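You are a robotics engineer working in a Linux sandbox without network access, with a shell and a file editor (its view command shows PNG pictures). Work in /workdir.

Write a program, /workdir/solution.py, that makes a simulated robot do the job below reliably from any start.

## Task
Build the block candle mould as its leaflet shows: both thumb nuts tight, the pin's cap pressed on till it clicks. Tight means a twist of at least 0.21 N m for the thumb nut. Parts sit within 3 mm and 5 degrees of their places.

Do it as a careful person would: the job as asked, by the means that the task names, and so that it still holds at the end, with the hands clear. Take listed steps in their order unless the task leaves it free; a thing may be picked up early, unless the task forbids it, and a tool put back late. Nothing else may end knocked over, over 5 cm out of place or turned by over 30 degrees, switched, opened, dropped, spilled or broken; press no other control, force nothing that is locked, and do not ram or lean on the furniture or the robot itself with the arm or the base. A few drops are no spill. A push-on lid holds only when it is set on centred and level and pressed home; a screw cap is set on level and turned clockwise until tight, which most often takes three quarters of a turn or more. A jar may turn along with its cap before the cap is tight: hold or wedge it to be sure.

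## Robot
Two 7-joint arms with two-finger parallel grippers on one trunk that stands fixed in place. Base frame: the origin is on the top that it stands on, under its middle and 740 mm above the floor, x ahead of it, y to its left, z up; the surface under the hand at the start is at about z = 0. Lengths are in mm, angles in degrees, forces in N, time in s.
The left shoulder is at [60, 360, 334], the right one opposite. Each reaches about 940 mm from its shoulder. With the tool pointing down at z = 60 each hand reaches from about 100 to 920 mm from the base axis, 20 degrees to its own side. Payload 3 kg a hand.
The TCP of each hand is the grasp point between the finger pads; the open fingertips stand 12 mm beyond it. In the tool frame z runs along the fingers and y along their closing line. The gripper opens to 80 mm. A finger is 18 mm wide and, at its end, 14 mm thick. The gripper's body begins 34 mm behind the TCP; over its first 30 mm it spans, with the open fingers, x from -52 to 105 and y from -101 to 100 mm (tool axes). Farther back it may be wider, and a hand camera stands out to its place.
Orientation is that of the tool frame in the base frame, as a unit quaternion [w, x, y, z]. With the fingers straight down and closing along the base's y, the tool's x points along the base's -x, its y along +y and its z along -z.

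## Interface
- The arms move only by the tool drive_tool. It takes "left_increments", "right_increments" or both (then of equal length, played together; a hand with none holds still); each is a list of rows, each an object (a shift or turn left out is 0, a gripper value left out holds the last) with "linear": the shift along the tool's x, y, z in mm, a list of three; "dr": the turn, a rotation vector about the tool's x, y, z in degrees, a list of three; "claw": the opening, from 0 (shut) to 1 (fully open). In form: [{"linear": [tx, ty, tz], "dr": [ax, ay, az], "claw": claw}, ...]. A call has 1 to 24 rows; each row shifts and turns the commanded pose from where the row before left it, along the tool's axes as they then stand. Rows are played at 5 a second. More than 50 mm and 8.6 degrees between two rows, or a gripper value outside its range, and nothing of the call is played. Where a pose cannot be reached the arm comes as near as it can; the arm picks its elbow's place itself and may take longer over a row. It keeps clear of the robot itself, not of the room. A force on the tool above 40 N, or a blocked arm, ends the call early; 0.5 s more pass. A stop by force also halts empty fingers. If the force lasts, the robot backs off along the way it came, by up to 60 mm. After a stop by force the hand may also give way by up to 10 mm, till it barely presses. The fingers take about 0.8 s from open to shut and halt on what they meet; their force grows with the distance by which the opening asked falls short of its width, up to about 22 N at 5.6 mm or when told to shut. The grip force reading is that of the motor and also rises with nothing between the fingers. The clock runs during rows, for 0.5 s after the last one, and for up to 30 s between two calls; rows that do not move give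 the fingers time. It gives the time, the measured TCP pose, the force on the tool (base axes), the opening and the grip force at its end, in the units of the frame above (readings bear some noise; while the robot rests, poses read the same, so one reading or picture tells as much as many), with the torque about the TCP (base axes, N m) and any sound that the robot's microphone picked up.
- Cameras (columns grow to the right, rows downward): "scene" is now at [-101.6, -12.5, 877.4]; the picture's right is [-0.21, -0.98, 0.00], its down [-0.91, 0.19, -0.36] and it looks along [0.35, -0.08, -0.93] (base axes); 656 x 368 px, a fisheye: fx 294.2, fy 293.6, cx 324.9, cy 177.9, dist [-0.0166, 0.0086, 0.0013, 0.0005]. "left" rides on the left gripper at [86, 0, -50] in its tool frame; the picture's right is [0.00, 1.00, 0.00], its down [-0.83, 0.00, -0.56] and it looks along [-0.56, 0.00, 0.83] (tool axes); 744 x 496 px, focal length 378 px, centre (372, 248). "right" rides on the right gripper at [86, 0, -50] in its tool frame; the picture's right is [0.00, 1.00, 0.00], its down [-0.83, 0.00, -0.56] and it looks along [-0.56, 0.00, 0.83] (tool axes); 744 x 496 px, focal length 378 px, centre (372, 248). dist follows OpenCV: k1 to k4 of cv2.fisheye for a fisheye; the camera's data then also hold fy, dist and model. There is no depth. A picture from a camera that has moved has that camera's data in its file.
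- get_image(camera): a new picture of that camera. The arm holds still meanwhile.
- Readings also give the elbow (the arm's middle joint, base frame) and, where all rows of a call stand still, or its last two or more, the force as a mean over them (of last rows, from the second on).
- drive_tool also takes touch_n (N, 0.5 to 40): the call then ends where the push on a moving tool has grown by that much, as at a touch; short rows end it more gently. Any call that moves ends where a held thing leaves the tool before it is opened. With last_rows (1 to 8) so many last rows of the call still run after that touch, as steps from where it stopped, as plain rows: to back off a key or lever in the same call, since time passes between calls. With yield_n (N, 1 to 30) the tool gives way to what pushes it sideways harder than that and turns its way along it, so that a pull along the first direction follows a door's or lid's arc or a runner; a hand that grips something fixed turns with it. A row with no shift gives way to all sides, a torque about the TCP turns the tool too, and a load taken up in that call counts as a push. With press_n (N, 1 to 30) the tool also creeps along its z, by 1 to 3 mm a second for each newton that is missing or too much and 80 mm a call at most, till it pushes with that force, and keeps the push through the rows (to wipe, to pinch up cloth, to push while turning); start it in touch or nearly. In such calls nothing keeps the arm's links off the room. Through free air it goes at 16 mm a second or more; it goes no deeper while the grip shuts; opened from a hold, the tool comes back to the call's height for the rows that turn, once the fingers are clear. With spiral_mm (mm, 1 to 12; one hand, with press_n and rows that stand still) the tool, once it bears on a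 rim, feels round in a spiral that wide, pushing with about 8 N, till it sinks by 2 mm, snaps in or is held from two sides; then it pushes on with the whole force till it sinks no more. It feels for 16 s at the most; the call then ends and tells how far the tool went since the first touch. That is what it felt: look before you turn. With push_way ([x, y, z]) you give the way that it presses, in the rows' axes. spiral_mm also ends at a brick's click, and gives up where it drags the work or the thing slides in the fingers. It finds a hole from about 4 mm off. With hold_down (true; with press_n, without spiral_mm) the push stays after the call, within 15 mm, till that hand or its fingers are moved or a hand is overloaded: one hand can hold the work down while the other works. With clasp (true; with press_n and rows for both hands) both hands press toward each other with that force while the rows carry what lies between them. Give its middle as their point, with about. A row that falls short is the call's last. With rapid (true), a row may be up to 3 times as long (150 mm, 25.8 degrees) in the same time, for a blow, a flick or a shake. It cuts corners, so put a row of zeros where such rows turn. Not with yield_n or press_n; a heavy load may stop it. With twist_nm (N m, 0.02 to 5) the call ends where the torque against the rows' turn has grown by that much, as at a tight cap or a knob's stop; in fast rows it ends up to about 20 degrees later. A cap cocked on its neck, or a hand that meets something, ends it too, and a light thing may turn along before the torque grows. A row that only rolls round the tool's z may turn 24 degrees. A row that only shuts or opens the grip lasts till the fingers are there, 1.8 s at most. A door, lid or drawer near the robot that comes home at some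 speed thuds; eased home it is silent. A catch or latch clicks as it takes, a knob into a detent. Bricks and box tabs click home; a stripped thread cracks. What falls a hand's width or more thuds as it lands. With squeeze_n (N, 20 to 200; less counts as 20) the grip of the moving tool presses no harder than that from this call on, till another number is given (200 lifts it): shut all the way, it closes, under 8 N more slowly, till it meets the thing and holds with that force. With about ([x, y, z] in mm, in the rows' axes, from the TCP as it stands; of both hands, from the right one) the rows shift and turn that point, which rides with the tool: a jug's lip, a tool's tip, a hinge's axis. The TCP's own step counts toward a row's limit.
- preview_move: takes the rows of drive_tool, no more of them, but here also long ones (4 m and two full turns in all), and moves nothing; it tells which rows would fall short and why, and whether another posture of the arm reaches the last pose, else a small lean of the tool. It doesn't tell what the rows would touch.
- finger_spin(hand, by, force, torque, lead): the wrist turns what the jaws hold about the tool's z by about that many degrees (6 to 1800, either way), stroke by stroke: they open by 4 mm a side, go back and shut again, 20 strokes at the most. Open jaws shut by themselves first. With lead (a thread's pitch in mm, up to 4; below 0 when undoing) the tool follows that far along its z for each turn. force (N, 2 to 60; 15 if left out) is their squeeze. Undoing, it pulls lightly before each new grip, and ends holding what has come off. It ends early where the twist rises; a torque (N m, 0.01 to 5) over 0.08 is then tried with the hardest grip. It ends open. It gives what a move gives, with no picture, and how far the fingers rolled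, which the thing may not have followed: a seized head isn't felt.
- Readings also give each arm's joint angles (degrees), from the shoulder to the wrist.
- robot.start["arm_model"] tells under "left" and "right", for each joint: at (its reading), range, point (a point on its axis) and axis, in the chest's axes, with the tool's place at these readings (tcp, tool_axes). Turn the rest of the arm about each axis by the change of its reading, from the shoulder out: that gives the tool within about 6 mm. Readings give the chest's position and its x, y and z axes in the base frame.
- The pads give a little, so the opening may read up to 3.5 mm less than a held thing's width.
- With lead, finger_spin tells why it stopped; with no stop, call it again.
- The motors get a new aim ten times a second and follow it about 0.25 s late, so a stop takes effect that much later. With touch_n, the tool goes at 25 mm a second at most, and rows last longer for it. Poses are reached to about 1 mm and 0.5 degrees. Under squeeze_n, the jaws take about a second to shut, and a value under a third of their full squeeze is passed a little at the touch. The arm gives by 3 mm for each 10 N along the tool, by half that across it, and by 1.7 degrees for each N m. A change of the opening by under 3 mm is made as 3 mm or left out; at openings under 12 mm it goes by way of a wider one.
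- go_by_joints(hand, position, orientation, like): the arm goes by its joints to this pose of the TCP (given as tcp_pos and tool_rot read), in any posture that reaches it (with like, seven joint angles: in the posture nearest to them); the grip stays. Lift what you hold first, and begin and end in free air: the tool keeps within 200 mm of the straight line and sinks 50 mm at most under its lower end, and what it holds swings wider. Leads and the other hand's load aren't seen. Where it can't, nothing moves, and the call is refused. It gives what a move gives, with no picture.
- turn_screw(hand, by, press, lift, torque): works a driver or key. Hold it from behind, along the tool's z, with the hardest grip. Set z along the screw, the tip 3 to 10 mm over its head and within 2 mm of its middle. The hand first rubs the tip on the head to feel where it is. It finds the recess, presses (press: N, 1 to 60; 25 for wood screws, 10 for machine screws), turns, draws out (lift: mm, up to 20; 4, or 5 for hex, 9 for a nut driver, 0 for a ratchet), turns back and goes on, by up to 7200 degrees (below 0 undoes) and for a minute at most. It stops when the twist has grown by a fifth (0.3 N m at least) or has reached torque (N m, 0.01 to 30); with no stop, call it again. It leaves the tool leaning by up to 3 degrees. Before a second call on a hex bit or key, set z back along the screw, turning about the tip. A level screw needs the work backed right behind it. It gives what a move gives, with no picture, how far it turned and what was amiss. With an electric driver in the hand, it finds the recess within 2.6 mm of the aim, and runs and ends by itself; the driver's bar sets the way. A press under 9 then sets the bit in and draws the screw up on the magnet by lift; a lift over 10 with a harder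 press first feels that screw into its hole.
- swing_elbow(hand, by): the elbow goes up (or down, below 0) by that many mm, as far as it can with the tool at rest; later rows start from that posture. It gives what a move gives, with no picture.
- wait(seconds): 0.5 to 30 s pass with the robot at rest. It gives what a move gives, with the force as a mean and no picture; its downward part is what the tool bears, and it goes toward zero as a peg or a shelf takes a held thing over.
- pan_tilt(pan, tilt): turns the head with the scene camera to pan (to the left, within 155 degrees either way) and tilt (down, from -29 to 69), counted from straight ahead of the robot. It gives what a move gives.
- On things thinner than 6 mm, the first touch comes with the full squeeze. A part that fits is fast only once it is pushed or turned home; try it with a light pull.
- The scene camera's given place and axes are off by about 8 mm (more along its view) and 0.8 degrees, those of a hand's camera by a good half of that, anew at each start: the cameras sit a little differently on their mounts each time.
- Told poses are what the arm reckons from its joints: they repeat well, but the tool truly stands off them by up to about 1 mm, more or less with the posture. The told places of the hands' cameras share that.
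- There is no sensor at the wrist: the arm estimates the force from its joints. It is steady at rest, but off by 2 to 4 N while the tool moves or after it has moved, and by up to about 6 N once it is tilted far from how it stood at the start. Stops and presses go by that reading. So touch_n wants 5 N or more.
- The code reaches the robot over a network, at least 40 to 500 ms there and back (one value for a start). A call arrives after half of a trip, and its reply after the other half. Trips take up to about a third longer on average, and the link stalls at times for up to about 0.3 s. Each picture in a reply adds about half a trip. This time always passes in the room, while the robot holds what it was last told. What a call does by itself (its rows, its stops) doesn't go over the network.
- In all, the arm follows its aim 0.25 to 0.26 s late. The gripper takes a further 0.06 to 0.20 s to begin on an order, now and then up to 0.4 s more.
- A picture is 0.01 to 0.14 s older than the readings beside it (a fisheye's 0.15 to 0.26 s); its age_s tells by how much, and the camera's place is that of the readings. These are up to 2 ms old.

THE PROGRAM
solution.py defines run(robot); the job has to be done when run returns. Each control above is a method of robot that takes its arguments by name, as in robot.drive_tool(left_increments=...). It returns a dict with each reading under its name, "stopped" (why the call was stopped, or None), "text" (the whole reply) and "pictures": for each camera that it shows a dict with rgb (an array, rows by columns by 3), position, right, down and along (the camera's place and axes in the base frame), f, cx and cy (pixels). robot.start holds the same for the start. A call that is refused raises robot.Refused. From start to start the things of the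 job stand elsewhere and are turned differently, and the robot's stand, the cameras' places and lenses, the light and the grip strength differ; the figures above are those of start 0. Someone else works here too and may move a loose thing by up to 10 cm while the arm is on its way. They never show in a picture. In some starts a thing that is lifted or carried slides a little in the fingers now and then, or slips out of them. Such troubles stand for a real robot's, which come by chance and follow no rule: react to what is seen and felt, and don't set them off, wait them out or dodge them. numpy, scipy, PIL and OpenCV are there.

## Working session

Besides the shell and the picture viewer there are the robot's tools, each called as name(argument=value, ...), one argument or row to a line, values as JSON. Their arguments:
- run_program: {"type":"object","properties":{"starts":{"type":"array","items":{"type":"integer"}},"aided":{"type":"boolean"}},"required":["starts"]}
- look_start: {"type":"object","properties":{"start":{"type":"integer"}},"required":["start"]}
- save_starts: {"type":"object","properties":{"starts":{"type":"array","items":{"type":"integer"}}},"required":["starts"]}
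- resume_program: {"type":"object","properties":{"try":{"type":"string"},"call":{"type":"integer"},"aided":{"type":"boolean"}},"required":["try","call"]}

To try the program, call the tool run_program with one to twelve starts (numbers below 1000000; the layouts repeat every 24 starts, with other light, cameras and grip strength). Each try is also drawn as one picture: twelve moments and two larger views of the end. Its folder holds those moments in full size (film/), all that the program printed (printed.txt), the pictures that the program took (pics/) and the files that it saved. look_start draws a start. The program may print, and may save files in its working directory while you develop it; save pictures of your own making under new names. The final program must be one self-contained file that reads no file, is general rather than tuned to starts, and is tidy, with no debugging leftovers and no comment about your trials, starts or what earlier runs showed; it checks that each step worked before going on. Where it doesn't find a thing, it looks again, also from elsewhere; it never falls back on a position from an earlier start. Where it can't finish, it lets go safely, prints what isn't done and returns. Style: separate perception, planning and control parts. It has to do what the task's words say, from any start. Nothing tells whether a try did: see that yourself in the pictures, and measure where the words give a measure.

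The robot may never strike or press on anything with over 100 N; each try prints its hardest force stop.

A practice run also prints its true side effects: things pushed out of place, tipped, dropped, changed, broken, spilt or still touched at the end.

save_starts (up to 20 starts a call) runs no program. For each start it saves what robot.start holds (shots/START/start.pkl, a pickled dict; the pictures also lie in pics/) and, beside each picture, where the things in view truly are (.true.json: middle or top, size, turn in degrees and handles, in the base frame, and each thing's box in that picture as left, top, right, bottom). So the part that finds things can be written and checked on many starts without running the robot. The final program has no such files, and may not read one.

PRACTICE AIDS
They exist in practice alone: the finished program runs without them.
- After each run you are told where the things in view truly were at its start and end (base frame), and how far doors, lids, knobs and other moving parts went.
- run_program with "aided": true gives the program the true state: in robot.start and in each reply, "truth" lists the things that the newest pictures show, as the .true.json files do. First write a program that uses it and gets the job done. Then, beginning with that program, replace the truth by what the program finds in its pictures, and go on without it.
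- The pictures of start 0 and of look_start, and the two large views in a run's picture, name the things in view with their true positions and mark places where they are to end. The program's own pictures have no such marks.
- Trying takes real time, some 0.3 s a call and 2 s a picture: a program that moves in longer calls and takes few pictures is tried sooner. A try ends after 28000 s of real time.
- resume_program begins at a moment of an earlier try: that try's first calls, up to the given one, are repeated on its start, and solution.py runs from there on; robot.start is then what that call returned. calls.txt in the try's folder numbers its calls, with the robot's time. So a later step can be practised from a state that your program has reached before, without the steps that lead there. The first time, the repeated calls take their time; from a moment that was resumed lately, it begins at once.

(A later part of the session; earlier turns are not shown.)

run_program(
  starts=[15,4,20,22,23,1,3,5,7,10,6,8],
  aided=true,
)

```text
start 15: the program ran to its end; ended at 1540 s after 832 calls; force stops 0; side effects: none; picture: runs/040_start15/film.png
truly, at the start (base frame, mm): mould base middle [326.0, -393.0, 69.0], turned -131.0 degrees; wick pin middle [415.0, -224.0, 64.0], turned 90.0 degrees; corner post middle [440.0, -122.0, 55.0], turned -90.0 degrees; corner post middle [440.0, -172.0, 55.0], turned -90.0 degrees; corner post middle [390.0, -122.0, 55.0], turned -90.0 degrees; corner post middle [390.0, -172.0, 55.0], turned -90.0 degrees; fluted mould wall middle [340.0, -147.0, 48.0], turned -90.0 degrees; fluted mould wall middle [302.0, -147.0, 48.0], turned -90.0 degrees; smooth mould wall middle [264.0, -147.0, 48.0],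 turned -90.0 degrees; smooth mould wall middle [226.0, -147.0, 48.0], turned -90.0 degrees; top frame middle [434.0, -653.0, 17.0], turned -92.0 degrees; centring bar middle [346.0, -650.0, 16.0], turned -92.0 degrees; frame rest middle [408.0, -652.0, 6.0], turned -92.0 degrees; puzzle leaflet middle [604.0, 190.0, 133.0], turned -90.0 degrees; mould leaflet middle [615.0, -412.0, 133.0], turned -94.0 degrees; white interlocking candle middle [405.0, -52.0, 17.0], turned -85.0 degrees
truly, at the end (base frame, mm): mould base middle [362.0, -405.0, 69.0], turned -130.0 degrees; mould pad middle [362.0, -405.0, 24.0], turned -40.0 degrees; wick pin middle [363.0, -404.0, 85.0], turned 12.0 degrees; corner post middle [366.0, -455.0, 57.0], turned -130.0 degrees; corner post middle [412.0, -401.0, 57.0], turned 50.0 degrees; corner post middle [357.0, -354.0, 57.0], turned -40.0 degrees; corner post middle [311.0, -410.0, 57.0], turned 140.0 degrees; fluted mould wall middle [385.0, -378.0, 64.0], turned -40.0 degrees; fluted mould wall middle [339.0, -433.0, 64.0], turned -40.0 degrees; smooth mould wall middle [390.0, -428.0, 64.0], turned -130.0 degrees; smooth mould wall middle [335.0, -382.0, 64.0], turned -130.0 degrees; top frame middle [362.0, -405.0, 112.0], turned -130.0 degrees; centring bar middle [362.0, -405.0, 121.0], turned 50.0 degrees; thumb nut middle [412.0, -345.0, 138.0], turned -2.0 degrees; thumb nut middle [311.0, -465.0, 138.0], turned -26.0 degrees; pin cap middle [363.0, -404.0, 144.0], turned 143.0 degrees
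truly, parts that move: light switch rocker turns from -7 (shut) to 7 (open) degrees: 7 at the start, 7 to 7 on the way, 7 at the end
Trouble: the fingers closed to 46 mm on the pad.
Trouble: the pad is not seen where it should be.
The pad is 76 mm from its last place, tilted by 0 degrees.
The mould is built.

start 4: the program ran to its end; ended at 625 s after 306 calls; force stops 0; side effects: none; picture: runs/040_start4/film.png
truly, at the start (base frame, mm): mould base middle [322.0, -411.0, 69.0], turned -100.0 degrees; mould pad middle [451.0, -461.0, 7.0], turned 171.0 degrees; wick pin middle [365.0, -249.0, 64.0], turned 95.0 degrees; corner post middle [381.0, -146.0, 55.0], turned -85.0 degrees; corner post middle [385.0, -195.0, 55.0], turned -85.0 degrees; corner post middle [331.0, -150.0, 55.0], turned -85.0 degrees; corner post middle [335.0, -200.0, 55.0], turned -85.0 degrees; fluted mould wall middle [284.0, -179.0, 48.0], turned -85.0 degrees; fluted mould wall middle [246.0, -182.0, 48.0], turned -85.0 degrees; smooth mould wall middle [208.0, -185.0, 48.0], turned -85.0 degrees; smooth mould wall middle [170.0, -188.0, 48.0], turned -85.0 degrees; top frame middle [402.0, -636.0, 17.0], turned -84.0 degrees; centring bar middle [315.0, -646.0, 16.0], turned -84.0 degrees; white interlocking candle middle [405.0, -52.0, 17.0], turned -85.0 degrees; brown interlocking candle middle [405.0, 40.0, 17.0], turned -96.0 degrees; teal interlocking candle middle [320.0, -47.0, 17.0], turned -177.0 degrees
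truly, at the end (base frame, mm): mould base middle [341.0, -415.0, 69.0], turned -100.0 degrees; mould pad middle [342.0, -415.0, 24.0], turned -100.0 degrees; wick pin middle [342.0, -415.0, 85.0], turned 58.0 degrees; corner post middle [370.0, -457.0, 57.0], turned 170.0 degrees; corner post middle [383.0, -386.0, 57.0], turned 80.0 degrees; corner post middle [331.0, -150.0, 55.0], turned -85.0 degrees; corner post middle [312.0, -373.0, 57.0], turned -10.0 degrees; fluted mould wall middle [283.0, -179.0, 48.0], turned -85.0 degrees; fluted mould wall middle [246.0, -182.0, 48.0], turned -85.0 degrees; smooth mould wall middle [208.0, -185.0, 48.0], turned -85.0 degrees; smooth mould wall middle [170.0, -188.0, 48.0], turned -85.0 degrees; top frame middle [402.0, -636.0, 17.0], turned -84.0 degrees; centring bar middle [315.0, -646.0, 16.0], turned -84.0 degrees; pin cap middle [123.0, -667.0, 8.0], turned 140.0 degrees
truly, parts that move: light switch rocker turns from -7 (shut) to 7 (open) degrees: 7 at the start, 7 to 7 on the way, 7 at the end
Trouble: the base is not seen where it should be.
The base is 21 mm from its last place, tilted by 0 degrees.
Trouble: neither arm has a way to take the post to its place.
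Trouble: neither arm has a way to take the post to its place.
Trouble: neither arm has a way to take the post to its place.
Giving up: one step has failed too often.
Not done: the post is not in its place, the fluted wall is not in its place, the fluted wall is not in its place, the smooth wall is not in its place, the smooth wall is not in its place, the frame is not in its place, the bar is not in its place, the nut is not in its place, the nut is not in its place, the cap is not in its place.

start 20: the program ran to its end; ended at 1352 s after 805 calls; force stops 1, the hardest at 40 N; side effects: none; picture: runs/040_start20/film.png
truly, at the start (base frame, mm): mould base middle [308.0, -413.0, 69.0], turned -169.0 degrees; corner post middle [358.0, -123.0, 55.0], turned -86.0 degrees; corner post middle [362.0, -173.0, 55.0], turned -86.0 degrees; corner post middle [308.0, -127.0, 55.0], turned -86.0 degrees; corner post middle [312.0, -177.0, 55.0], turned -86.0 degrees; fluted mould wall middle [260.0, -155.0, 48.0], turned -86.0 degrees; fluted mould wall middle [222.0, -158.0, 48.0], turned -86.0 degrees; smooth mould wall middle [184.0, -161.0, 48.0], turned -86.0 degrees; smooth mould wall middle [146.0, -163.0, 48.0], turned -86.0 degrees; top frame middle [440.0, -628.0, 17.0], turned -88.0 degrees; centring bar middle [352.0, -631.0, 16.0], turned -88.0 degrees; thumb nut middle [472.0, -444.0, 7.0], turned -165.0 degrees; frame rest middle [414.0, -629.0, 6.0], turned -88.0 degrees; puzzle leaflet middle [604.0, 190.0, 133.0], turned -90.0 degrees; white interlocking candle middle [405.0, -52.0, 17.0], turned -85.0 degrees; brown interlocking candle middle [405.0, 40.0, 17.0], turned -96.0 degrees
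truly, at the end (base frame, mm): mould base middle [337.0, -433.0, 69.0], turned -167.0 degrees; mould pad middle [337.0, -433.0, 24.0], turned 14.0 degrees; wick pin middle [337.0, -433.0, 85.0], turned 61.0 degrees; corner post middle [310.0, -476.0, 57.0], turned -167.0 degrees; corner post middle [380.0, -459.0, 57.0], turned 103.0 degrees; corner post middle [294.0, -406.0, 57.0], turned 103.0 degrees; corner post middle [364.0, -389.0, 57.0], turned -77.0 degrees; fluted mould wall middle [372.0, -424.0, 64.0], turned -77.0 degrees; fluted mould wall middle [302.0, -441.0, 64.0], turned -76.0 degrees; smooth mould wall middle [345.0, -468.0, 64.0], turned -166.0 degrees; smooth mould wall middle [329.0, -398.0, 64.0], turned 14.0 degrees; top frame middle [337.0, -433.0, 112.0], turned 13.0 degrees; centring bar middle [338.0, -433.0, 121.0], turned 13.0 degrees; thumb nut middle [261.0, -451.0, 138.0], turned -4.0 degrees; thumb nut middle [413.0, -415.0, 138.0], turned 89.0 degrees; pin cap middle [337.0, -433.0, 144.0], turned -179.0 degrees
truly, parts that move: light switch rocker turns from -7 (shut) to 7 (open) degrees: 7 at the start, 7 to 7 on the way, 7 at the end
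Trouble: the right hand was stopped: stopped in row 1 (right hand): the held thing left the tool; the commanded pose is now the measured one.
The post is no longer in the fingers.
The post is 1 mm from its last place, tilted by 0 degrees.
The mould is built.

start 22: the program ran to its end; ended at 1553 s after 873 calls; force stops 0; side effects: none; picture: runs/040_start22/film.png
truly, at the start (base frame, mm): mould base middle [178.0, -53.0, 69.0], turned 126.0 degrees; mould pad middle [369.0, 9.0, 7.0], turned 93.0 degrees; corner post middle [448.0, 230.0, 55.0], turned -91.0 degrees; corner post middle [447.0, 180.0, 55.0], turned -91.0 degrees; corner post middle [398.0, 231.0, 55.0], turned -91.0 degrees; corner post middle [397.0, 181.0, 55.0], turned -91.0 degrees; fluted mould wall middle [348.0, 207.0, 48.0], turned -91.0 degrees; fluted mould wall middle [310.0, 208.0, 48.0], turned -91.0 degrees; smooth mould wall middle [272.0, 208.0, 48.0], turned -91.0 degrees; smooth mould wall middle [234.0, 209.0, 48.0], turned -91.0 degrees; top frame middle [421.0, -280.0, 17.0], turned -90.0 degrees; centring bar middle [333.0, -280.0, 16.0], turned -90.0 degrees; thumb nut middle [217.0, -362.0, 7.0], turned 165.0 degrees; thumb nut middle [235.0, -201.0, 7.0], turned 177.0 degrees; mould leaflet middle [602.0, 7.0, 133.0], turned -86.0 degrees; frame rest middle [395.0, -280.0, 6.0], turned -90.0 degrees
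truly, at the end (base frame, mm): mould base middle [178.0, -53.0, 69.0], turned 126.0 degrees; mould pad middle [179.0, -53.0, 24.0], turned 126.0 degrees; wick pin middle [178.0, -53.0, 85.0], turned 103.0 degrees; corner post middle [170.0, -104.0, 57.0], turned -144.0 degrees; corner post middle [228.0, -61.0, 57.0], turned -144.0 degrees; corner post middle [186.0, -3.0, 57.0], turned 126.0 degrees; corner post middle [128.0, -45.0, 57.0], turned 35.0 degrees; fluted mould wall middle [199.0, -82.0, 64.0], turned -144.0 degrees; fluted mould wall middle [157.0, -24.0, 64.0], turned 36.0 degrees; smooth mould wall middle [207.0, -32.0, 64.0], turned 126.0 degrees; smooth mould wall middle [149.0, -74.0, 64.0], turned -54.0 degrees; top frame middle [178.0, -53.0, 112.0], turned -54.0 degrees; centring bar middle [178.0, -53.0, 121.0], turned -54.0 degrees; thumb nut middle [132.0, 9.0, 132.0], turned -25.0 degrees; thumb nut middle [224.0, -116.0, 138.0], turned 156.0 degrees; pin cap middle [178.0, -53.0, 144.0], turned -102.0 degrees
truly, parts that move: light switch rocker turns from -7 (shut) to 7 (open) degrees: 7 at the start, 7 to 7 on the way, 7 at the end
Trouble: the right hand was stopped: stopped in row 18 (right hand): the held thing left the tool; the commanded pose is now the measured one.
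The pad is no longer in the fingers.
The pad is 14 mm from its last place, tilted by 0 degrees.
Trouble: the right hand was stopped: stopped in row 21 (right hand): the held thing left the tool; the commanded pose is now the measured one.
The pad is no longer in the fingers.
The pad is 15 mm from its last place, tilted by 0 degrees.
Trouble: the left arm would fall short on its way down.
Trouble: the left arm would fall short on its way down.
Trouble: the right hand was stopped: stopped in row 12 (right hand): the held thing left the tool; the commanded pose is now the measured one.
The nut is no longer in the fingers.
The nut is 49 mm from its last place, tilted by 177 degrees.
The nut is 8 mm from its last place, tilted by 90 degrees.
The mould is built.

start 23: the program ran to its end; ended at 1382 s after 752 calls; force stops 0; side effects: none; picture: runs/040_start23/film.png
truly, at the start (base frame, mm): mould base middle [329.0, -36.0, 69.0], turned -90.0 degrees; mould pad middle [160.0, 36.0, 7.0], turned 160.0 degrees; wick pin middle [399.0, 130.0, 64.0], turned 90.0 degrees; corner post middle [423.0, 232.0, 55.0], turned -90.0 degrees; corner post middle [423.0, 182.0, 55.0], turned -90.0 degrees; corner post middle [373.0, 232.0, 55.0], turned -90.0 degrees; corner post middle [373.0, 182.0, 55.0], turned -90.0 degrees; fluted mould wall middle [323.0, 206.0, 48.0], turned -90.0 degrees; fluted mould wall middle [285.0, 206.0, 48.0], turned -90.0 degrees; smooth mould wall middle [247.0, 206.0, 48.0], turned -90.0 degrees; smooth mould wall middle [209.0, 205.0, 48.0], turned -90.0 degrees; top frame middle [358.0, -277.0, 17.0], turned -99.0 degrees; centring bar middle [271.0, -263.0, 16.0], turned -99.0 degrees; thumb nut middle [456.0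, -176.0, 7.0], turned -110.0 degrees; thumb nut middle [163.0, -105.0, 7.0], turned 133.0 degrees; mould leaflet middle [614.0, -164.0, 133.0], turned -90.0 degrees
truly, at the end (base frame, mm): mould base middle [329.0, -36.0, 69.0], turned -90.0 degrees; mould pad middle [329.0, -36.0, 24.0], turned 89.0 degrees; wick pin middle [329.0, -36.0, 85.0], turned 178.0 degrees; corner post middle [365.0, -73.0, 57.0], turned 180.0 degrees; corner post middle [293.0, 0.0, 57.0], turned 89.0 degrees; corner post middle [293.0, -72.0, 57.0], turned 90.0 degrees; corner post middle [365.0, -1.0, 57.0], turned 0.0 degrees; fluted mould wall middle [329.0, -72.0, 64.0], turned -1.0 degrees; fluted mould wall middle [329.0, -1.0, 64.0], turned 179.0 degrees; smooth mould wall middle [293.0, -36.0, 64.0], turned -90.0 degrees; smooth mould wall middle [366.0, -37.0, 64.0], turned -90.0 degrees; top frame middle [329.0, -37.0, 112.0], turned -90.0 degrees; centring bar middle [329.0, -36.0, 121.0], turned -90.0 degrees; thumb nut middle [329.0, -114.0, 138.0], turned -82.0 degrees; thumb nut middle [329.0, 42.0, 138.0], turned 73.0 degrees; pin cap middle [329.0, -36.0, 144.0], turned 154.0 degrees
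truly, parts that move: light switch rocker turns from -7 (shut) to 7 (open) degrees: 7 at the start, 7 to 7 on the way, 7 at the end
Trouble: the right hand was stopped: stopped in row 4 (right hand): the held thing left the tool; the commanded pose is now the measured one.
The post is no longer in the fingers.
The post is 1 mm from its last place, tilted by 0 degrees.
The mould is built.

start 1: the program ran to its end; ended at 1663 s after 761 calls; force stops 0; side effects: none; picture: runs/040_start1/film.png
truly, at the start (base frame, mm): mould base middle [382.0, -413.0, 69.0], turned -43.0 degrees; wick pin middle [378.0, -266.0, 64.0], turned 88.0 degrees; corner post middle [407.0, -165.0, 55.0], turned -92.0 degrees; corner post middle [405.0, -215.0, 55.0], turned -92.0 degrees; corner post middle [357.0, -163.0, 55.0], turned -92.0 degrees; corner post middle [355.0, -213.0, 55.0], turned -92.0 degrees; fluted mould wall middle [306.0, -186.0, 48.0], turned -92.0 degrees; fluted mould wall middle [268.0, -184.0, 48.0], turned -92.0 degrees; smooth mould wall middle [230.0, -183.0, 48.0], turned -92.0 degrees; smooth mould wall middle [192.0, -181.0, 48.0], turned -92.0 degrees; top frame middle [410.0, -628.0, 17.0], turned -88.0 degrees; centring bar middle [322.0, -631.0, 16.0], turned -88.0 degrees; mould leaflet middle [630.0, -443.0, 133.0], turned -87.0 degrees; white interlocking candle middle [405.0, -52.0, 17.0], turned -85.0 degrees; frame rest middle [384.0, -629.0, 6.0], turned -88.0 degrees; brown interlocking candle middle [405.0, 40.0, 17.0], turned -96.0 degrees
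truly, at the end (base frame, mm): mould base middle [382.0, -413.0, 69.0], turned -43.0 degrees; wick pin middle [383.0, -413.0, 85.0], turned -132.0 degrees; corner post middle [433.0, -412.0, 57.0], turned -43.0 degrees; corner post middle [381.0, -362.0, 57.0], turned 136.0 degrees; corner post middle [384.0, -464.0, 57.0], turned -133.0 degrees; corner post middle [332.0, -415.0, 57.0], turned 137.0 degrees; fluted mould wall middle [357.0, -388.0, 64.0], turned -133.0 degrees; fluted mould wall middle [409.0, -438.0, 64.0], turned -134.0 degrees; smooth mould wall middle [407.0, -387.0, 64.0], turned -43.0 degrees; smooth mould wall middle [359.0, -439.0, 64.0], turned -43.0 degrees; top frame middle [383.0, -413.0, 112.0], turned -43.0 degrees; centring bar middle [383.0, -414.0, 121.0], turned -43.0 degrees; thumb nut middle [439.0, -467.0, 138.0], turned 167.0 degrees; thumb nut middle [325.0, -360.0, 138.0], turned -125.0 degrees; pin cap middle [383.0, -413.0, 144.0], turned -15.0 degrees
truly, parts that move: light switch rocker turns from -7 (shut) to 7 (open) degrees: 7 at the start, 7 to 7 on the way, 7 at the end
Trouble: there is no free way for the right arm.
Trouble: the base is not seen where it should be.
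The base is 1 mm from its last place, tilted by 0 degrees.
The cap is 1 mm from its last place, tilted by 0 degrees.
The mould is built.

start 3: the program ran to its end; ended at 1595 s after 817 calls; force stops 0; side effects: none; picture: runs/040_start3/film.png
truly, at the start (base frame, mm): mould base middle [359.0, -105.0, 69.0], turned 82.0 degrees; mould pad middle [137.0, -207.0, 7.0], turned 54.0 degrees; corner post middle [346.0, 166.0, 55.0], turned -96.0 degrees; corner post middle [340.0, 116.0, 55.0], turned -96.0 degrees; corner post middle [296.0, 171.0, 55.0], turned -96.0 degrees; corner post middle [291.0, 121.0, 55.0], turned -96.0 degrees; fluted mould wall middle [244.0, 152.0, 48.0], turned -96.0 degrees; fluted mould wall middle [206.0, 156.0, 48.0], turned -96.0 degrees; smooth mould wall middle [168.0, 159.0, 48.0], turned -96.0 degrees; smooth mould wall middle [130.0, 163.0, 48.0], turned -96.0 degrees; top frame middle [415.0, -348.0, 17.0], turned -95.0 degrees; centring bar middle [327.0, -341.0, 16.0], turned -95.0 degrees; thumb nut middle [263.0, -265.0, 7.0], turned -134.0 degrees; thumb nut middle [221.0, -59.0, 7.0], turned 48.0 degrees; pin cap middle [467.0, -96.0, 8.0], turned -57.0 degrees; light switch rocker middle [785.0, -250.0, 453.0], turned to 7.0 degrees (shut -7.0, open 7.0)
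truly, at the end (base frame, mm): mould base middle [358.0, -105.0, 69.0], turned 82.0 degrees; mould pad middle [358.0, -105.0, 24.0], turned -8.0 degrees; wick pin middle [358.0, -105.0, 85.0], turned -166.0 degrees; corner post middle [399.0, -74.0, 57.0], turned -7.0 degrees; corner post middle [318.0, -135.0, 57.0], turned 172.0 degrees; corner post middle [328.0, -64.0, 57.0], turned -8.0 degrees; corner post middle [390.0, -145.0, 57.0], turned 172.0 degrees; fluted mould wall middle [363.0, -69.0, 64.0], turned -8.0 degrees; fluted mould wall middle [354.0, -140.0, 64.0], turned 172.0 degrees; smooth mould wall middle [394.0, -109.0, 64.0], turned -98.0 degrees; smooth mould wall middle [322.0, -99.0, 64.0], turned 82.0 degrees; top frame middle [359.0, -105.0, 112.0], turned -98.0 degrees; centring bar middle [359.0, -105.0, 121.0], turned -98.0 degrees; thumb nut middle [369.0, -27.0, 138.0], turned -44.0 degrees; thumb nut middle [348.0, -182.0, 138.0], turned -114.0 degrees
truly, parts that move: light switch rocker turns from -7 (shut) to 7 (open) degrees: 7 at the start, 7 to 7 on the way, 7 at the end
Trouble: the nut is not seen where it should be.
The nut is 72 mm from its last place, tilted by 178 degrees.
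The nut is 9 mm from its last place, tilted by 90 degrees.
The mould is built.

start 5: the program ran to its end; ended at 806 s after 427 calls; force stops 0; side effects: none; picture: runs/040_start5/film.png
truly, at the start (base frame, mm): mould base middle [320.0, -207.0, 69.0], turned -90.0 degrees; mould pad middle [131.0, -193.0, 7.0], turned -129.0 degrees; corner post middle [372.0, 62.0, 55.0], turned -93.0 degrees; corner post middle [369.0, 12.0, 55.0], turned -93.0 degrees; corner post middle [322.0, 65.0, 55.0], turned -93.0 degrees; corner post middle [319.0, 15.0, 55.0], turned -93.0 degrees; fluted mould wall middle [271.0, 43.0, 48.0], turned -93.0 degrees; fluted mould wall middle [233.0, 45.0, 48.0], turned -93.0 degrees; smooth mould wall middle [195.0, 47.0, 48.0], turned -93.0 degrees; smooth mould wall middle [157.0, 49.0, 48.0], turned -93.0 degrees; top frame middle [396.0, -432.0, 17.0], turned -100.0 degrees; centring bar middle [309.0, -417.0, 16.0], turned -100.0 degrees; thumb nut middle [466.0, -193.0, 7.0], turned 5.0 degrees; mould leaflet middle [624.0, -208.0, 133.0], turned -93.0 degrees; frame rest middle [370.0, -428.0, 6.0], turned -100.0 degrees; white interlocking candle middle [405.0, 148.0, 17.0], turned -85.0 degrees
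truly, at the end (base frame, mm): mould base middle [320.0, -207.0, 69.0], turned -90.0 degrees; mould pad middle [320.0, -207.0, 24.0], turned -180.0 degrees; wick pin middle [319.0, -207.0, 85.0], turned 158.0 degrees; corner post middle [283.0, -172.0, 57.0], turned -90.0 degrees; corner post middle [356.0, -243.0, 57.0], turned -180.0 degrees; corner post middle [355.0, -171.0, 57.0], turned 0.0 degrees; corner post middle [284.0, -244.0, 57.0], turned -180.0 degrees; fluted mould wall middle [470.0, 51.0, 2.0], turned 140.0 degrees; fluted mould wall middle [319.0, -172.0, 64.0], turned -180.0 degrees; smooth mould wall middle [196.0, 47.0, 48.0], turned -93.0 degrees; smooth mould wall middle [158.0, 49.0, 48.0], turned -93.0 degrees; top frame middle [396.0, -432.0, 17.0], turned -100.0 degrees; centring bar middle [309.0, -417.0, 16.0], turned -100.0 degrees; thumb nut middle [112.0, -491.0, 7.0], turned -106.0 degrees; thumb nut middle [466.0, -193.0, 7.0], turned 5.0 degrees; pin cap middle [198.0, -206.0, 8.0], turned -145.0 degrees
truly, parts that move: light switch rocker turns from -7 (shut) to 7 (open) degrees: 7 at the start, 7 to 7 on the way, 7 at the end
Trouble: the right hand was stopped: stopped in row 6 (right hand): the held thing left the tool; the commanded pose is now the measured one.
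The fluted wall is no longer in the fingers.
The fluted wall is 1 mm from its last place, tilted by 0 degrees.
Trouble: the right arm was stopped: stopped (right hand): the held thing left the tool; the commanded pose is now the measured one.
The fluted wall is no longer in the fingers.
The fluted wall is 168 mm from its last place, tilted by 89 degrees.
Trouble: neither arm has a way to take the fluted wall to its place.
Trouble: neither arm has a way to take the fluted wall to its place.
Trouble: neither arm has a way to take the fluted wall to its place.
Giving up: one step has failed too often.
Not done: the fluted wall is not in its place, the smooth wall is not in its place, the smooth wall is not in its place, the frame is not in its place, the bar is not in its place, the nut is not in its place, the nut is not in its place, the cap is not in its place.

start 7: the program ran to its end; ended at 1624 s after 773 calls; force stops 1, the hardest at 40 N; side effects: none; picture: runs/040_start7/film.png
truly, at the start (base frame, mm): mould base middle [260.0, -130.0, 69.0], turned 27.0 degrees; mould pad middle [181.0, -280.0, 7.0], turned -99.0 degrees; corner post middle [319.0, 122.0, 55.0], turned -99.0 degrees; corner post middle [311.0, 72.0, 55.0], turned -99.0 degrees; corner post middle [270.0, 130.0, 55.0], turned -99.0 degrees; corner post middle [262.0, 80.0, 55.0], turned -99.0 degrees; fluted mould wall middle [216.0, 113.0, 48.0], turned -99.0 degrees; fluted mould wall middle [179.0, 120.0, 48.0], turned -99.0 degrees; smooth mould wall middle [142.0, 126.0, 48.0], turned -99.0 degrees; smooth mould wall middle [104.0, 132.0, 48.0], turned -99.0 degrees; top frame middle [372.0, -338.0, 17.0], turned -91.0 degrees; centring bar middle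 [284.0, -337.0, 16.0], turned -91.0 degrees; thumb nut middle [236.0, -363.0, 7.0], turned -170.0 degrees; light switch rocker middle [735.0, -250.0, 453.0], turned to 7.0 degrees (shut -7.0, open 7.0); mould leaflet middle [584.0, -124.0, 133.0], turned -87.0 degrees; frame rest middle [346.0, -337.0, 6.0], turned -91.0 degrees
truly, at the end (base frame, mm): mould base middle [260.0, -130.0, 69.0], turned 27.0 degrees; mould pad middle [261.0, -130.0, 24.0], turned 116.0 degrees; wick pin middle [260.0, -129.0, 85.0], turned 154.0 degrees; corner post middle [308.0, -146.0, 57.0], turned -153.0 degrees; corner post middle [244.0, -179.0, 57.0], turned -153.0 degrees; corner post middle [276.0, -82.0, 57.0], turned -63.0 degrees; corner post middle [212.0, -114.0, 57.0], turned -153.0 degrees; fluted mould wall middle [292.0, -114.0, 64.0], turned -63.0 degrees; fluted mould wall middle [228.0, -147.0, 64.0], turned -63.0 degrees; smooth mould wall middle [276.0, -162.0, 64.0], turned -153.0 degrees; smooth mould wall middle [244.0, -98.0, 64.0], turned 27.0 degrees; top frame middle [259.0, -130.0, 112.0], turned 26.0 degrees; centring bar middle [260.0, -131.0, 123.0], turned -153.0 degrees; thumb nut middle [190.0, -165.0, 138.0], turned 137.0 degrees; thumb nut middle [330.0, -95.0, 138.0], turned 56.0 degrees
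truly, parts that move: light switch rocker turns from -7 (shut) to 7 (open) degrees: 7 at the start, 7 to 7 on the way, 7 at the end
Trouble: the left arm would fall short on its way down.
Trouble: the left arm would fall short on its way down.
The mould is built.

start 10: the program ran to its end; ended at 1530 s after 747 calls; force stops 0; side effects: none; picture: runs/040_start10/film.png
truly, at the start (base frame, mm): mould base middle [364.0, -397.0, 69.0], turned -143.0 degrees; mould pad middle [178.0, -341.0, 7.0], turned -86.0 degrees; wick pin middle [430.0, -246.0, 64.0], turned 91.0 degrees; corner post middle [453.0, -144.0, 55.0], turned -89.0 degrees; corner post middle [454.0, -194.0, 55.0], turned -89.0 degrees; corner post middle [403.0, -145.0, 55.0], turned -89.0 degrees; corner post middle [404.0, -194.0, 55.0], turned -89.0 degrees; fluted mould wall middle [354.0, -170.0, 48.0], turned -89.0 degrees; fluted mould wall middle [316.0, -171.0, 48.0], turned -89.0 degrees; smooth mould wall middle [278.0, -171.0, 48.0], turned -89.0 degrees; smooth mould wall middle [240.0, -172.0, 48.0], turned -89.0 degrees; top frame middle [301.0, -641.0, 17.0], turned -90.0 degrees; thumb nut middle [450.0, -581.0, 7.0], turned -155.0 degrees; white interlocking candle middle [405.0, -52.0, 17.0], turned -85.0 degrees; brown interlocking candle middle [405.0, 40.0, 17.0], turned -96.0 degrees; puzzle leaflet middle [604.0, 190.0, 133.0], turned -90.0 degrees
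truly, at the end (base frame, mm): mould base middle [364.0, -397.0, 69.0], turned -144.0 degrees; mould pad middle [364.0, -398.0, 24.0], turned -143.0 degrees; wick pin middle [364.0, -397.0, 85.0], turned 112.0 degrees; corner post middle [356.0, -447.0, 57.0], turned -144.0 degrees; corner post middle [414.0, -404.0, 57.0], turned 126.0 degrees; corner post middle [371.0, -347.0, 57.0], turned -144.0 degrees; corner post middle [313.0, -390.0, 57.0], turned -144.0 degrees; fluted mould wall middle [392.0, -375.0, 64.0], turned 126.0 degrees; fluted mould wall middle [335.0, -418.0, 64.0], turned -53.0 degrees; smooth mould wall middle [385.0, -425.0, 64.0], turned -144.0 degrees; smooth mould wall middle [342.0, -368.0, 64.0], turned 37.0 degrees; top frame middle [364.0, -397.0, 112.0], turned 36.0 degrees; centring bar middle [364.0, -397.0, 121.0], turned -144.0 degrees; thumb nut middle [301.0, -443.0, 138.0], turned 137.0 degrees; thumb nut middle [427.0, -351.0, 138.0], turned -24.0 degrees; pin cap middle [364.0, -397.0, 144.0], turned -55.0 degrees
truly, parts that move: light switch rocker turns from -7 (shut) to 7 (open) degrees: 7 at the start, 7 to 7 on the way, 7 at the end
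The mould is built.

start 6: the program ran to its end; ended at 1029 s after 546 calls; force stops 0; side effects: bm knob on the floor; picture: runs/040_start6/film.png
truly, at the start (base frame, mm): mould base middle [367.0, -115.0, 69.0], turned -3.0 degrees; mould pad middle [178.0, -76.0, 7.0], turned -122.0 degrees; corner post middle [334.0, 170.0, 55.0], turned -72.0 degrees; corner post middle [350.0, 122.0, 55.0], turned -72.0 degrees; corner post middle [287.0, 154.0, 55.0], turned -72.0 degrees; corner post middle [302.0, 107.0, 55.0], turned -72.0 degrees; fluted mould wall middle [247.0, 115.0, 48.0], turned -72.0 degrees; fluted mould wall middle [211.0, 104.0, 48.0], turned -72.0 degrees; smooth mould wall middle [174.0, 92.0, 48.0], turned -72.0 degrees; smooth mould wall middle [138.0, 81.0, 48.0], turned -72.0 degrees; top frame middle [425.0, -327.0, 17.0], turned -86.0 degrees; centring bar middle [337.0, -333.0, 16.0], turned -86.0 degrees; thumb nut middle [239.0, -241.0, 7.0], turned -111.0 degrees; thumb nut middle [248.0, -346.0, 7.0], turned -96.0 degrees; light switch rocker middle [785.0, -250.0, 453.0], turned to 7.0 degrees (shut -7.0, open 7.0); mould leaflet middle [604.0, -55.0, 133.0], turned -86.0 degrees
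truly, at the end (base frame, mm): mould base middle [367.0, -115.0, 69.0], turned -3.0 degrees; corner post middle [401.0, -153.0, 57.0], turned -3.0 degrees; corner post middle [333.0, -78.0, 57.0], turned -92.0 degrees; corner post middle [404.0, -81.0, 57.0], turned -3.0 degrees; corner post middle [330.0, -150.0, 57.0], turned 177.0 degrees; fluted mould wall middle [331.0, -113.0, 64.0], turned 88.0 degrees; fluted mould wall middle [403.0, -117.0, 64.0], turned -93.0 degrees; smooth mould wall middle [65.0, 216.0, 2.0], turned 109.0 degrees; top frame middle [425.0, -327.0, 17.0], turned -86.0 degrees; centring bar middle [337.0, -333.0, 16.0], turned -86.0 degrees; thumb nut middle [239.0, -241.0, 7.0], turned -111.0 degrees; thumb nut middle [248.0, -346.0, 7.0], turned -96.0 degrees
truly, parts that move: light switch rocker turns from -7 (shut) to 7 (open) degrees: 7 at the start, 7 to 7 on the way, 7 at the end
The cap is 162 mm from its last place, tilted by 100 degrees.
Trouble: no tip.
Trouble: no tip.
Trouble: no tip.
Trouble: the post is held up at the mouth of its place.
Trouble: the right arm was stopped: stopped (right hand): the held thing left the tool; the commanded pose is now the measured one.
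The smooth wall is no longer in the fingers.
The smooth wall is 93 mm from its last place, tilted by 88 degrees.
Trouble: neither arm has a way to take the smooth wall to its place.
The cap is 0 mm from its last place, tilted by 100 degrees.
Trouble: neither arm has a way to take the smooth wall to its place.
Trouble: neither arm has a way to take the smooth wall to its place.
Giving up: one step has failed too often.
Not done: the smooth wall is not in its place, the frame is not in its place, the bar is not in its place, the nut is not in its place, the nut is not in its place, the cap is not in its place.

start 8: the program ran to its end; ended at 1781 s after 835 calls; force stops 0; side effects: none; picture: runs/040_start8/film.png
truly, at the start (base frame, mm): mould base middle [279.0, -117.0, 69.0], turned -89.0 degrees; mould pad middle [111.0, -125.0, 7.0], turned 29.0 degrees; wick pin middle [288.0, 40.0, 64.0], turned 79.0 degrees; corner post middle [331.0, 136.0, 55.0], turned -101.0 degrees; corner post middle [322.0, 87.0, 55.0], turned -101.0 degrees; corner post middle [282.0, 145.0, 55.0], turned -101.0 degrees; corner post middle [273.0, 96.0, 55.0], turned -101.0 degrees; fluted mould wall middle [228.0, 130.0, 48.0], turned -101.0 degrees; fluted mould wall middle [191.0, 137.0, 48.0], turned -101.0 degrees; smooth mould wall middle [153.0, 144.0, 48.0], turned -101.0 degrees; smooth mould wall middle [116.0, 151.0, 48.0], turned -101.0 degrees; top frame middle [369.0, -346.0, 17.0], turned -97.0 degrees; centring bar middle [281.0, -335.0, 16.0], turned -97.0 degrees; thumb nut middle [397.0, -75.0, 7.0], turned -115.0 degrees; thumb nut middle [158.0, -198.0, 7.0], turned 145.0 degrees; light switch rocker middle [735.0, -250.0,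 453.0], turned to 7.0 degrees (shut -7.0, open 7.0)
truly, at the end (base frame, mm): mould base middle [279.0, -117.0, 69.0], turned -89.0 degrees; mould pad middle [278.0, -118.0, 24.0], turned 1.0 degrees; wick pin middle [277.0, -118.0, 85.0], turned -27.0 degrees; corner post middle [244.0, -154.0, 57.0], turned -179.0 degrees; corner post middle [242.0, -82.0, 57.0], turned 91.0 degrees; corner post middle [314.0, -81.0, 57.0], turned -178.0 degrees; fluted mould wall middle [279.0, -153.0, 64.0], turned 2.0 degrees; smooth mould wall middle [315.0, -116.0, 64.0], turned -89.0 degrees; smooth mould wall middle [243.0, -118.0, 64.0], turned -89.0 degrees; top frame middle [279.0, -118.0, 112.0], turned 92.0 degrees; centring bar middle [278.0, -117.0, 121.0], turned 91.0 degrees; thumb nut middle [281.0, -195.0, 138.0], turned 9.0 degrees; thumb nut middle [277.0, -39.0, 138.0], turned -172.0 degrees
truly, parts that move: light switch rocker turns from -7 (shut) to 7 (open) degrees: 7 at the start, 7 to 7 on the way, 7 at the end
The nut is 3 mm from its last place, tilted by 90 degrees.
Trouble: no tip.
Trouble: no tip.
Trouble: no tip.
Trouble: the pin stopped 2 mm above its place.
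Trouble: the cap is not seen where it should be.
The cap is 75 mm from its last place, tilted by 9 degrees.
The mould is built.
```

```bash
cd /workdir && bash dev/sum.sh 040 | cut -c1-1100
```

```text
== 040_start1
pad:r30(4) SLID[0.9 -0.1 0.7 0.1 -3.8 -0.1] p4.3 SPIRAL[-0.4 -0.1 -0.1 -0.1 1.5 -0.4] pin:r(1) post:r(1) {Trouble: there is no free way for the right arm.} post:r(2) post:r(2) post:l12(4) post:l12(3) p3.7 SPIRAL[-2.2 1.5 0.4 0.6 -0.3 0.2] post:r(1) flut:r12d17(3) flut:r12d17(3) smoo:r25d17(4) smoo:r38d28(5) fram:r(1) bar:r(1) nut:r(0) nut:r(0) A:r0 nut:r25(3) nut:r25(0) A:l0 cap:r12(2) MOVED pin[-0.1 1.5 -1.9 5.7 2.1 -0.0] MOVED pin[0.5 -0.8 -1.8 -6.0 -2.2 0.0] dn1.8 {Trouble: the base is not seen where it should be.} <SEEK base [383.1 -412.6 0.7 0. -0.1 137.3] 0.78 None [0.38, 0.43, 0.78, 0.78]> {The base is 1 mm from its last place, tilted by 0 degrees.} <SEEK cap [384. -412.6 137. -0.4 -0.2 137.3] 0.93 base [0.93, 0.93]> {The cap is 1 mm from its last place, tilted by 0 degrees.} {The mould is built.} {cpu 346 wall 2399 clock 1663}
== 040_start10
pad:r46(18)>None SLID[2.5 -0.3 1.1 -0.1 -18.6 0.1] sits[-0.1 -3.6 0.4 0.0 -0.0 -0.2] pad:r30(4) SLID[2.7 -0.4 -1.5 -0.1 -0.2 0.0] pad:r30d1(0) SLID[-2.2 -0.1 1.0 -0.1 1.8 -0.1] p1.6 pin:r(2) post:r(2) post:r(1) post:r(2) post:l(4) flut:rd17(2) flut:r25d22(4) smoo:r12d17(2) SLID[-1.6 -0.3 0.6 0.2 0.3 -0.2] smoo:r12d17(1) smoo:ld17(4) MOVED smooth wall[0.5 -2.2 -2.3 -1.5 -0.3 0.0] SLID[-1.2 0.2 0.5 -0.4 1.6 -0.0] smoo:ld17(3) fram:r(1) bar:r(2) nut:r12(3) A:r25 nut:r(1) A:r0 cap:r25(3) {The mould is built.} {cpu 318 wall 2271 clock 1530}
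== 040_start15
A:r28 pad:r18(25)>None {Trouble: the fingers closed to 46 mm on the pad.} pad:r12(22)>None sits[0.6 -2.1 0.1 -0.0 0.0 -0.2] pad:r30(3) {Trouble: the pad is not seen where it should be.} <SEEK pad [92.7 217. -0.1 -0.3 -0.4 1.] 0.99 None [0.99, 0.99, 0.99, 0.99]> {The pad is 76 mm from its last place, tilted by 0 degrees.} pad:r50(6) SLID[0.5 0.1 -1.1 -0.1 1.6 0.0] MOVED base[-0.1 4.4 -0.3 -0.0 -0.0 1.1] SLID[-0.4 0.0 0.6 -0.2 -2.3 0.2] pin:r(2) post:r(1) post:r(1) post:r12(3) SLID[-1.5 0.1 0.8 0.2 -0.2 0.2] post:r12(2) post:l12(4) flut:rd17(2) flut:r12d17(4) smoo:r12d17(2) MOVED smooth wall[-0.0 -2.2 -6.0 0.1 0.2 0.8] MOVED smooth wall[0.0 -1.4 1.6 0.4 0.0 0.3] sits[-0.4 -1.1 1.7 0.4 0.0 -0.2] smoo:r25d22(4) MOVED smooth wall[-0.0 1.3 -1.7 0.4 0.1 0.0] fram:r(1) bar:r(2) nut:r12(2) A:r25 nut:r(1) A:r0 cap:r12(2) {The mould is built.} {cpu 393 wall 2542 clock 1540}
== 040_start20
A:r40 MOVED base[-1.6 8.3 -0.1 0.0 0.0 2.4] nut:r(5)>None pad:r30(4) pin:r12(2) post:r12(3) {Trouble: the right hand was stopped: stopped in row 1 (right hand): the held thing left the tool; the comma} {The post is no longer in the fingers.} <SEEK post [357.8 -123.3 4.9 0. -0.1 -84.7] 0.66 rack [0.66, 0.66, 0.66, 0.66]> {The post is 1 mm from its last place, tilted by 0 degrees.} post:r12(3) post:r(1) post:r12(2) post:l12(3) flut:r12d17(3) SLID[-0.5 0.0 2.3 -0.1 -0.6 0.0] flut:r13d17(1) flut:r25d22(4) SLID[-3.0 0.0 7.0 -0.3 -0.2 0.0] flut:r25d17(1) smoo:r25d17(4) MOVED smooth wall[0.1 0.7 -4.3 -0.1 0.1 0.6] smoo:l12d17(5) SLID[-1.6 -0.6 1.2 -0.2 0.2 0.1] smoo:l12d17(3) fram:r(1) bar:r(2) SLID[-0.7 0.0 0.6 -0.0 3.8 0.1] nut:r25(3) A:r38 nut:r(1) A:r0 cap:r12(2) {The mould is built.} {cpu 436 wall 2584 clock 1352}
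== 040_start22
pad:r30(3) {Trouble: the right hand was stopped: stopped in row 18 (right hand): the held thing left the tool; the comm} {The pad is no longer in the fingers.} <SEEK pad [177.6 -53. 16.6 -0.1 -0.4 125.6] 0.89 base [0.0, 0.89]> {The pad is 14 mm from its last place, tilted by 0 degrees.} pad:r50(5) MOVED pad[0.9 -2.8 3.2 1.7 0.3 0.6] pad:r48(0) {Trouble: the right hand was stopped: stopped in row 21 (right hand): the held thing left the tool; the comm} {The pad is no longer in the fingers.} <SEEK pad [177.7 -52.9 17.1 -0.5 0.1 125.4] 0.92 base [0.0, 0.92]> {The pad is 15 mm from its last place, tilted by 0 degrees.} pad:r50(5) MOVED pad[0.8 -1.8 0.7 6.2 0.7 -0.2] SLID[2.1 -0.0 -0.1 -0.1 -4.8 0.1] pad:r49d1(0) pin:r(1) post:r(1) post:r(1) post:r12(2) post:l(2) post:l(2) flut:rd17(2) SLID[-0.3 -0.0 11.0 -0.2 0.3 0.2] flut:r1d17(1) flut:rd17(3) smoo:rd17(1) smoo:r12d17(3) MOVED smooth wall[-0.7 1.9 -1.8 0.5 0.2 0.1] fram:r(1) bar:r(2) nut:l(3) A:l0 nut:l12(5) REF nut:l12(6) REF nut:r12(6) {Trouble: the right hand was stopped: stopped in row 12 (right hand): the held thing left the tool; 
== 040_start23
<right 9 0.49 [5.18 -1.48 -2.6 0.01 -0.2 0.31]> pad:r30(3) pin:r(0) post:r(0) {Trouble: the right hand was stopped: stopped in row 4 (right hand): the held thing left the tool; the comma} {The post is no longer in the fingers.} <SEEK post [422.4 231.8 3.9 -0. 0.2 -90.1] 0.67 rack [0.66, 0.67, 0.67, 0.67]> {The post is 1 mm from its last place, tilted by 0 degrees.} post:r(0) post:r(0) post:r(0) post:r(0) post:r(1) SLID[-1.0 0.6 8.0 0.0 2.7 0.1] post:r2(1) SLID[-0.0 -0.0 6.4 0.1 -2.1 -0.0] flut:rd17(1) SLID[-0.9 -0.1 -1.6 -0.1 1.3 0.1] flut:rd17(2) smoo:rd17(1) MOVED smooth wall[1.2 -2.3 -4.4 -1.2 -0.9 -0.1] smoo:rd17(2) fram:r(1) dn10.3 bar:l(3) nut:r(0) A:r0 nut:r12(2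) A:r0 cap:r12(2) MOVED pin[-3.0 0.9 0.6 1.3 1.1 -0.0] p3.5 SPIRAL[-2.6 -1.5 0.0 -0.2 0.2 -0.0] A:r0 {The mould is built.} {cpu 490 wall 2716 clock 1382}
== 040_start3
cap:r(4)>None pad:r30(5) pin:r(0) post:r(1) post:r(0) SLID[-0.4 0.2 -0.1 0.1 1.7 0.1] post:r(1) post:r(1) flut:rd17(1) flut:rd17(1) MOVED fluted wall[-0.1 -0.6 -3.4 0.1 0.2 0.1] SLID[-0.4 0.3 -1.6 -0.4 0.9 0.1] smoo:rd17(1) smoo:rd17(2) MOVED smooth wall[-0.3 -0.6 -1.6 -0.2 -0.0 0.5] fram:r(1) bar:r(2) MOVED pin[0.1 0.9 -3.2 -0.2 -0.3 -0.0] nut:r(1) {Trouble: the nut is not seen where it should be.} <SEEK nut [185.9 -120.7 17.5 161. -75.6 0.] 0.93 None [0.9, 0.9, 0.92, 0.93]> {The nut is 72 mm from its last place, tilted by 178 degrees.} nut:r156(8)>None <SEEK nut [202.3 -88.4 12.5 2.2 126.8 127.1] 0.81 None [0.54, 0.57, 0.75, 0.81]> {The nut is 9 mm from its last place, tilted by 90 degrees.} nut:r70(0) A:r12 nut:l(2) A:r0 cap:r(0) {The mould is built.} {cpu 656 wall 2924 clock 1595}
== 040_start4
A:r40 {Trouble: the base is not seen where it should be.} <SEEK base [340.6 -414.5 -0.3 0.1 0. 79.9] 0.87 None [0.26, 0.33, 0.38, 0.87]> {The base is 21 mm from its last place, tilted by 0 degrees.} pad:r30(3) SLID[0.6 0.1 -0.1 0.0 2.4 0.0] pad:r28(0) SLID[0.3 -0.1 0.1 0.1 -1.5 0.0] pin:r12(2) post:r(1) SLID[-1.5 0.1 0.7 0.0 0.6 0.2] post:r(1) SLID[-1.8 0.2 1.1 0.0 0.6 0.0] post:l(2) {Trouble: neither arm has a way to take the post to its place.} {Trouble: neither arm has a way to take the post to its place.} {Trouble: neither arm has a way to take the post to its place.} {Giving up: one step has failed too often.} {Not done: the post is not in its place, the fluted wall is not in its place, the fluted wall is not in its } {cpu 414 wall 1890 clock 625}
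== 040_start5
pad:r30(4) pin:r12(2) post:r(1) post:r(1) post:r12(2) SLID[-1.7 -0.1 0.6 0.2 0.1 -0.1] post:r12(2) post:l(2) flut:rd17(2) {Trouble: the right hand was stopped: stopped in row 6 (right hand): the held thing left the tool; the comma} {The fluted wall is no longer in the fingers.} <SEEK fluted wall [272.3 43.6 5.2 0.2 -0.4 -92.9] 0.87 rack [0.14, 0.86, 0.87]> {The fluted wall is 1 mm from its last place, tilted by 0 degrees.} flut:rd17(2) {Trouble: the right arm was stopped: stopped (right hand): the held thing left the tool; the commanded pose } {The fluted wall is no longer in the fingers.} <SEEK fluted wall [194.8 48.9 14.3 22.6 19.5 85.3] 0.41 None [0.25, 0.26, 0.33, 0.41]> <SEEK fluted wall [442.7 18.2 0.4 38.6 103.2 104.8] 0.88 None [0.39, 0.86, 0.88, 0.88]> {The fluted wall is 168 mm from its last place, tilted by 89 degrees.} flut:rd17(2) SLID[-1.1 -0.1 -1.7 -0.1 1.0 0.2] {Trouble: neither arm has a way to take the fluted wall to its place.} {Trouble: neither arm has a way to take the fluted wall to its place.} {Trouble: neither arm has a way to take the fluted wall to its place
== 040_start6
<INJECT TIP 90 77> cap:r25(6)>None <SEEK cap [347.8 -383.7 9.4 70.7 84.5 70.6] 0.57 None [0.4, 0.4, 0.47, 0.57]> {The cap is 162 mm from its last place, tilted by 100 degrees.} {Trouble: no tip.} MOVED cap[1.6 -0.8 -3.3 -0.1 0.1 -0.0] {Trouble: no tip.} {Trouble: no tip.} <INJECT done 100> pad:r30(3) pin:r(0) post:r(0) SLID[-0.1 -0.1 9.1 -0.1 -1.9 -0.0] p4.5 SPIRAL[1.6 -2.7 -13.4 -0.2 -0.5 -1.0] {Trouble: the post is held up at the mouth of its place.} SLID[-1.6 0.1 1.4 -0.2 -1.5 0.3] post:r4(0) dn1.8 post:r(1) post:r(1) post:r(1) flut:rd17(1) flut:rd17(1) smoo:rd17(1) MOVED smooth wall[0.0 -1.1 -3.9 -0.4 -0.0 0.2] SLID[-1.5 0.0 -0.0 0.2 1.2 -0.0] smoo:rd17(1) MOVED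 smooth wall[-0.3 2.2 -1.8 0.7 0.2 -0.8] {Trouble: the right arm was stopped: stopped (right hand): the held thing left the tool; the commanded pose } {The smooth wall is no longer in the fingers.} <SEEK smooth wall [253.1 118.9 13.1 76. -54.1 -57.5] 0.59 None [0.47, 0.53, 0.57, 0.59]> {The smooth wall is 93 mm from its last place, tilted by 88 degrees.} {Trouble: neither arm has a way to take the smooth wall to its place.
== 040_start7
pad:r15(15)>None pad:r30(4) pin:r12(2) SLID[-2.4 0.4 1.0 0.0 0.7 -0.0] post:l(2) post:l(2) post:r(1) SLID[-1.6 0.6 0.6 -0.0 -0.1 0.1] post:r(1) post:r(1) post:l(2) flut:rd17(1) flut:r12d17(3) smoo:rd17(4) MOVED smooth wall[1.2 -2.8 -4.6 -1.4 -1.1 -0.7] MOVED smooth wall[-1.4 0.7 -2.1 0.7 1.0 0.7] smoo:rd17(2) smoo:rd17(2) fram:r(1) SLID[-0.1 0.2 2.8 -0.6 -3.8 -0.2] bar:l(3) SLID[-0.7 0.1 0.9 -0.1 2.0 0.0] dn1.7 nut:l(3) REF nut:l(4) REF nut:l12(4) A:l0 nut:r38(5) nut:r38(0) A:r0 cap:r(2) SLID[1.1 0.7 -1.7 -0.1 2.3 0.0] dn2.0 MOVED cap[2.3 0.4 -0.2 -1.0 -2.5 0.0] sits[1.2 0.5 -0.2 -1.0 -2.5 0.0] {The mould is built.} {cpu 336 wall 2402 clock 1624}
== 040_start8
<right 9 0.46 [-1.76 4.21 2.27 -0.17 -0.34 0.01]> <INJECT TIP 90 78> nut:r12(8)>None <SEEK nut [500.1 -376.6 12.6 90.3 0.5 -0.5] 0.87 None [0.54, 0.55, 0.57, 0.87]> {The nut is 3 mm from its last place, tilted by 90 degrees.} {Trouble: no tip.} {Trouble: no tip.} {Trouble: no tip.} <INJECT done 90> pad:r30(4) pin:r(1) SLID[2.1 -0.4 9.3 0.0 -0.6 -0.0] pin:r1(1) SLID[1.1 -0.1 2.1 -0.2 -0.7 -0.0] p1.8 dn2.4 dn2.3 {Trouble: the pin stopped 2 mm above its place.} pin:r1(1) SLID[-3.1 0.1 3.6 -0.0 0.8 0.0] post:r(1) post:r(1) post:r(1) post:r(1) post:l(2) flut:rd17(1) flut:r12d17(3) smoo:rd17(1) MOVED smooth wall[1.1 -3.0 -4.8 -1.4 -0.9 0.1] SLID[-2.1 -0.4 1.6 0.2 2.1 0.0] smoo:rd17(1) smoo:r12d17(3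) fram:r(1) bar:l12(4) nut:r90(0) A:l0 nut:l(4) A:r0 cap:r(1) {Trouble: the cap is not seen where it should be.} <SEEK cap [416. -90.6 -0.2 8.9 -1.3 1.1] 0.83 None [0.76, 0.77, 0.8, 0.83]> {The cap is 75 mm from its last place, tilted by 9 degrees.} MOVED fluted wall[-0.4 0.3 2.1 -2.8 -1.3 -0.2] cap:r19(1) MOVED cap[-0.2 -0.1 -0.1 -5.9 4.2 -0.1] cap:r23(0) SLID[-0.0 -0.3 1.5 -0.0 0.2 -0.0] SLID[-
```

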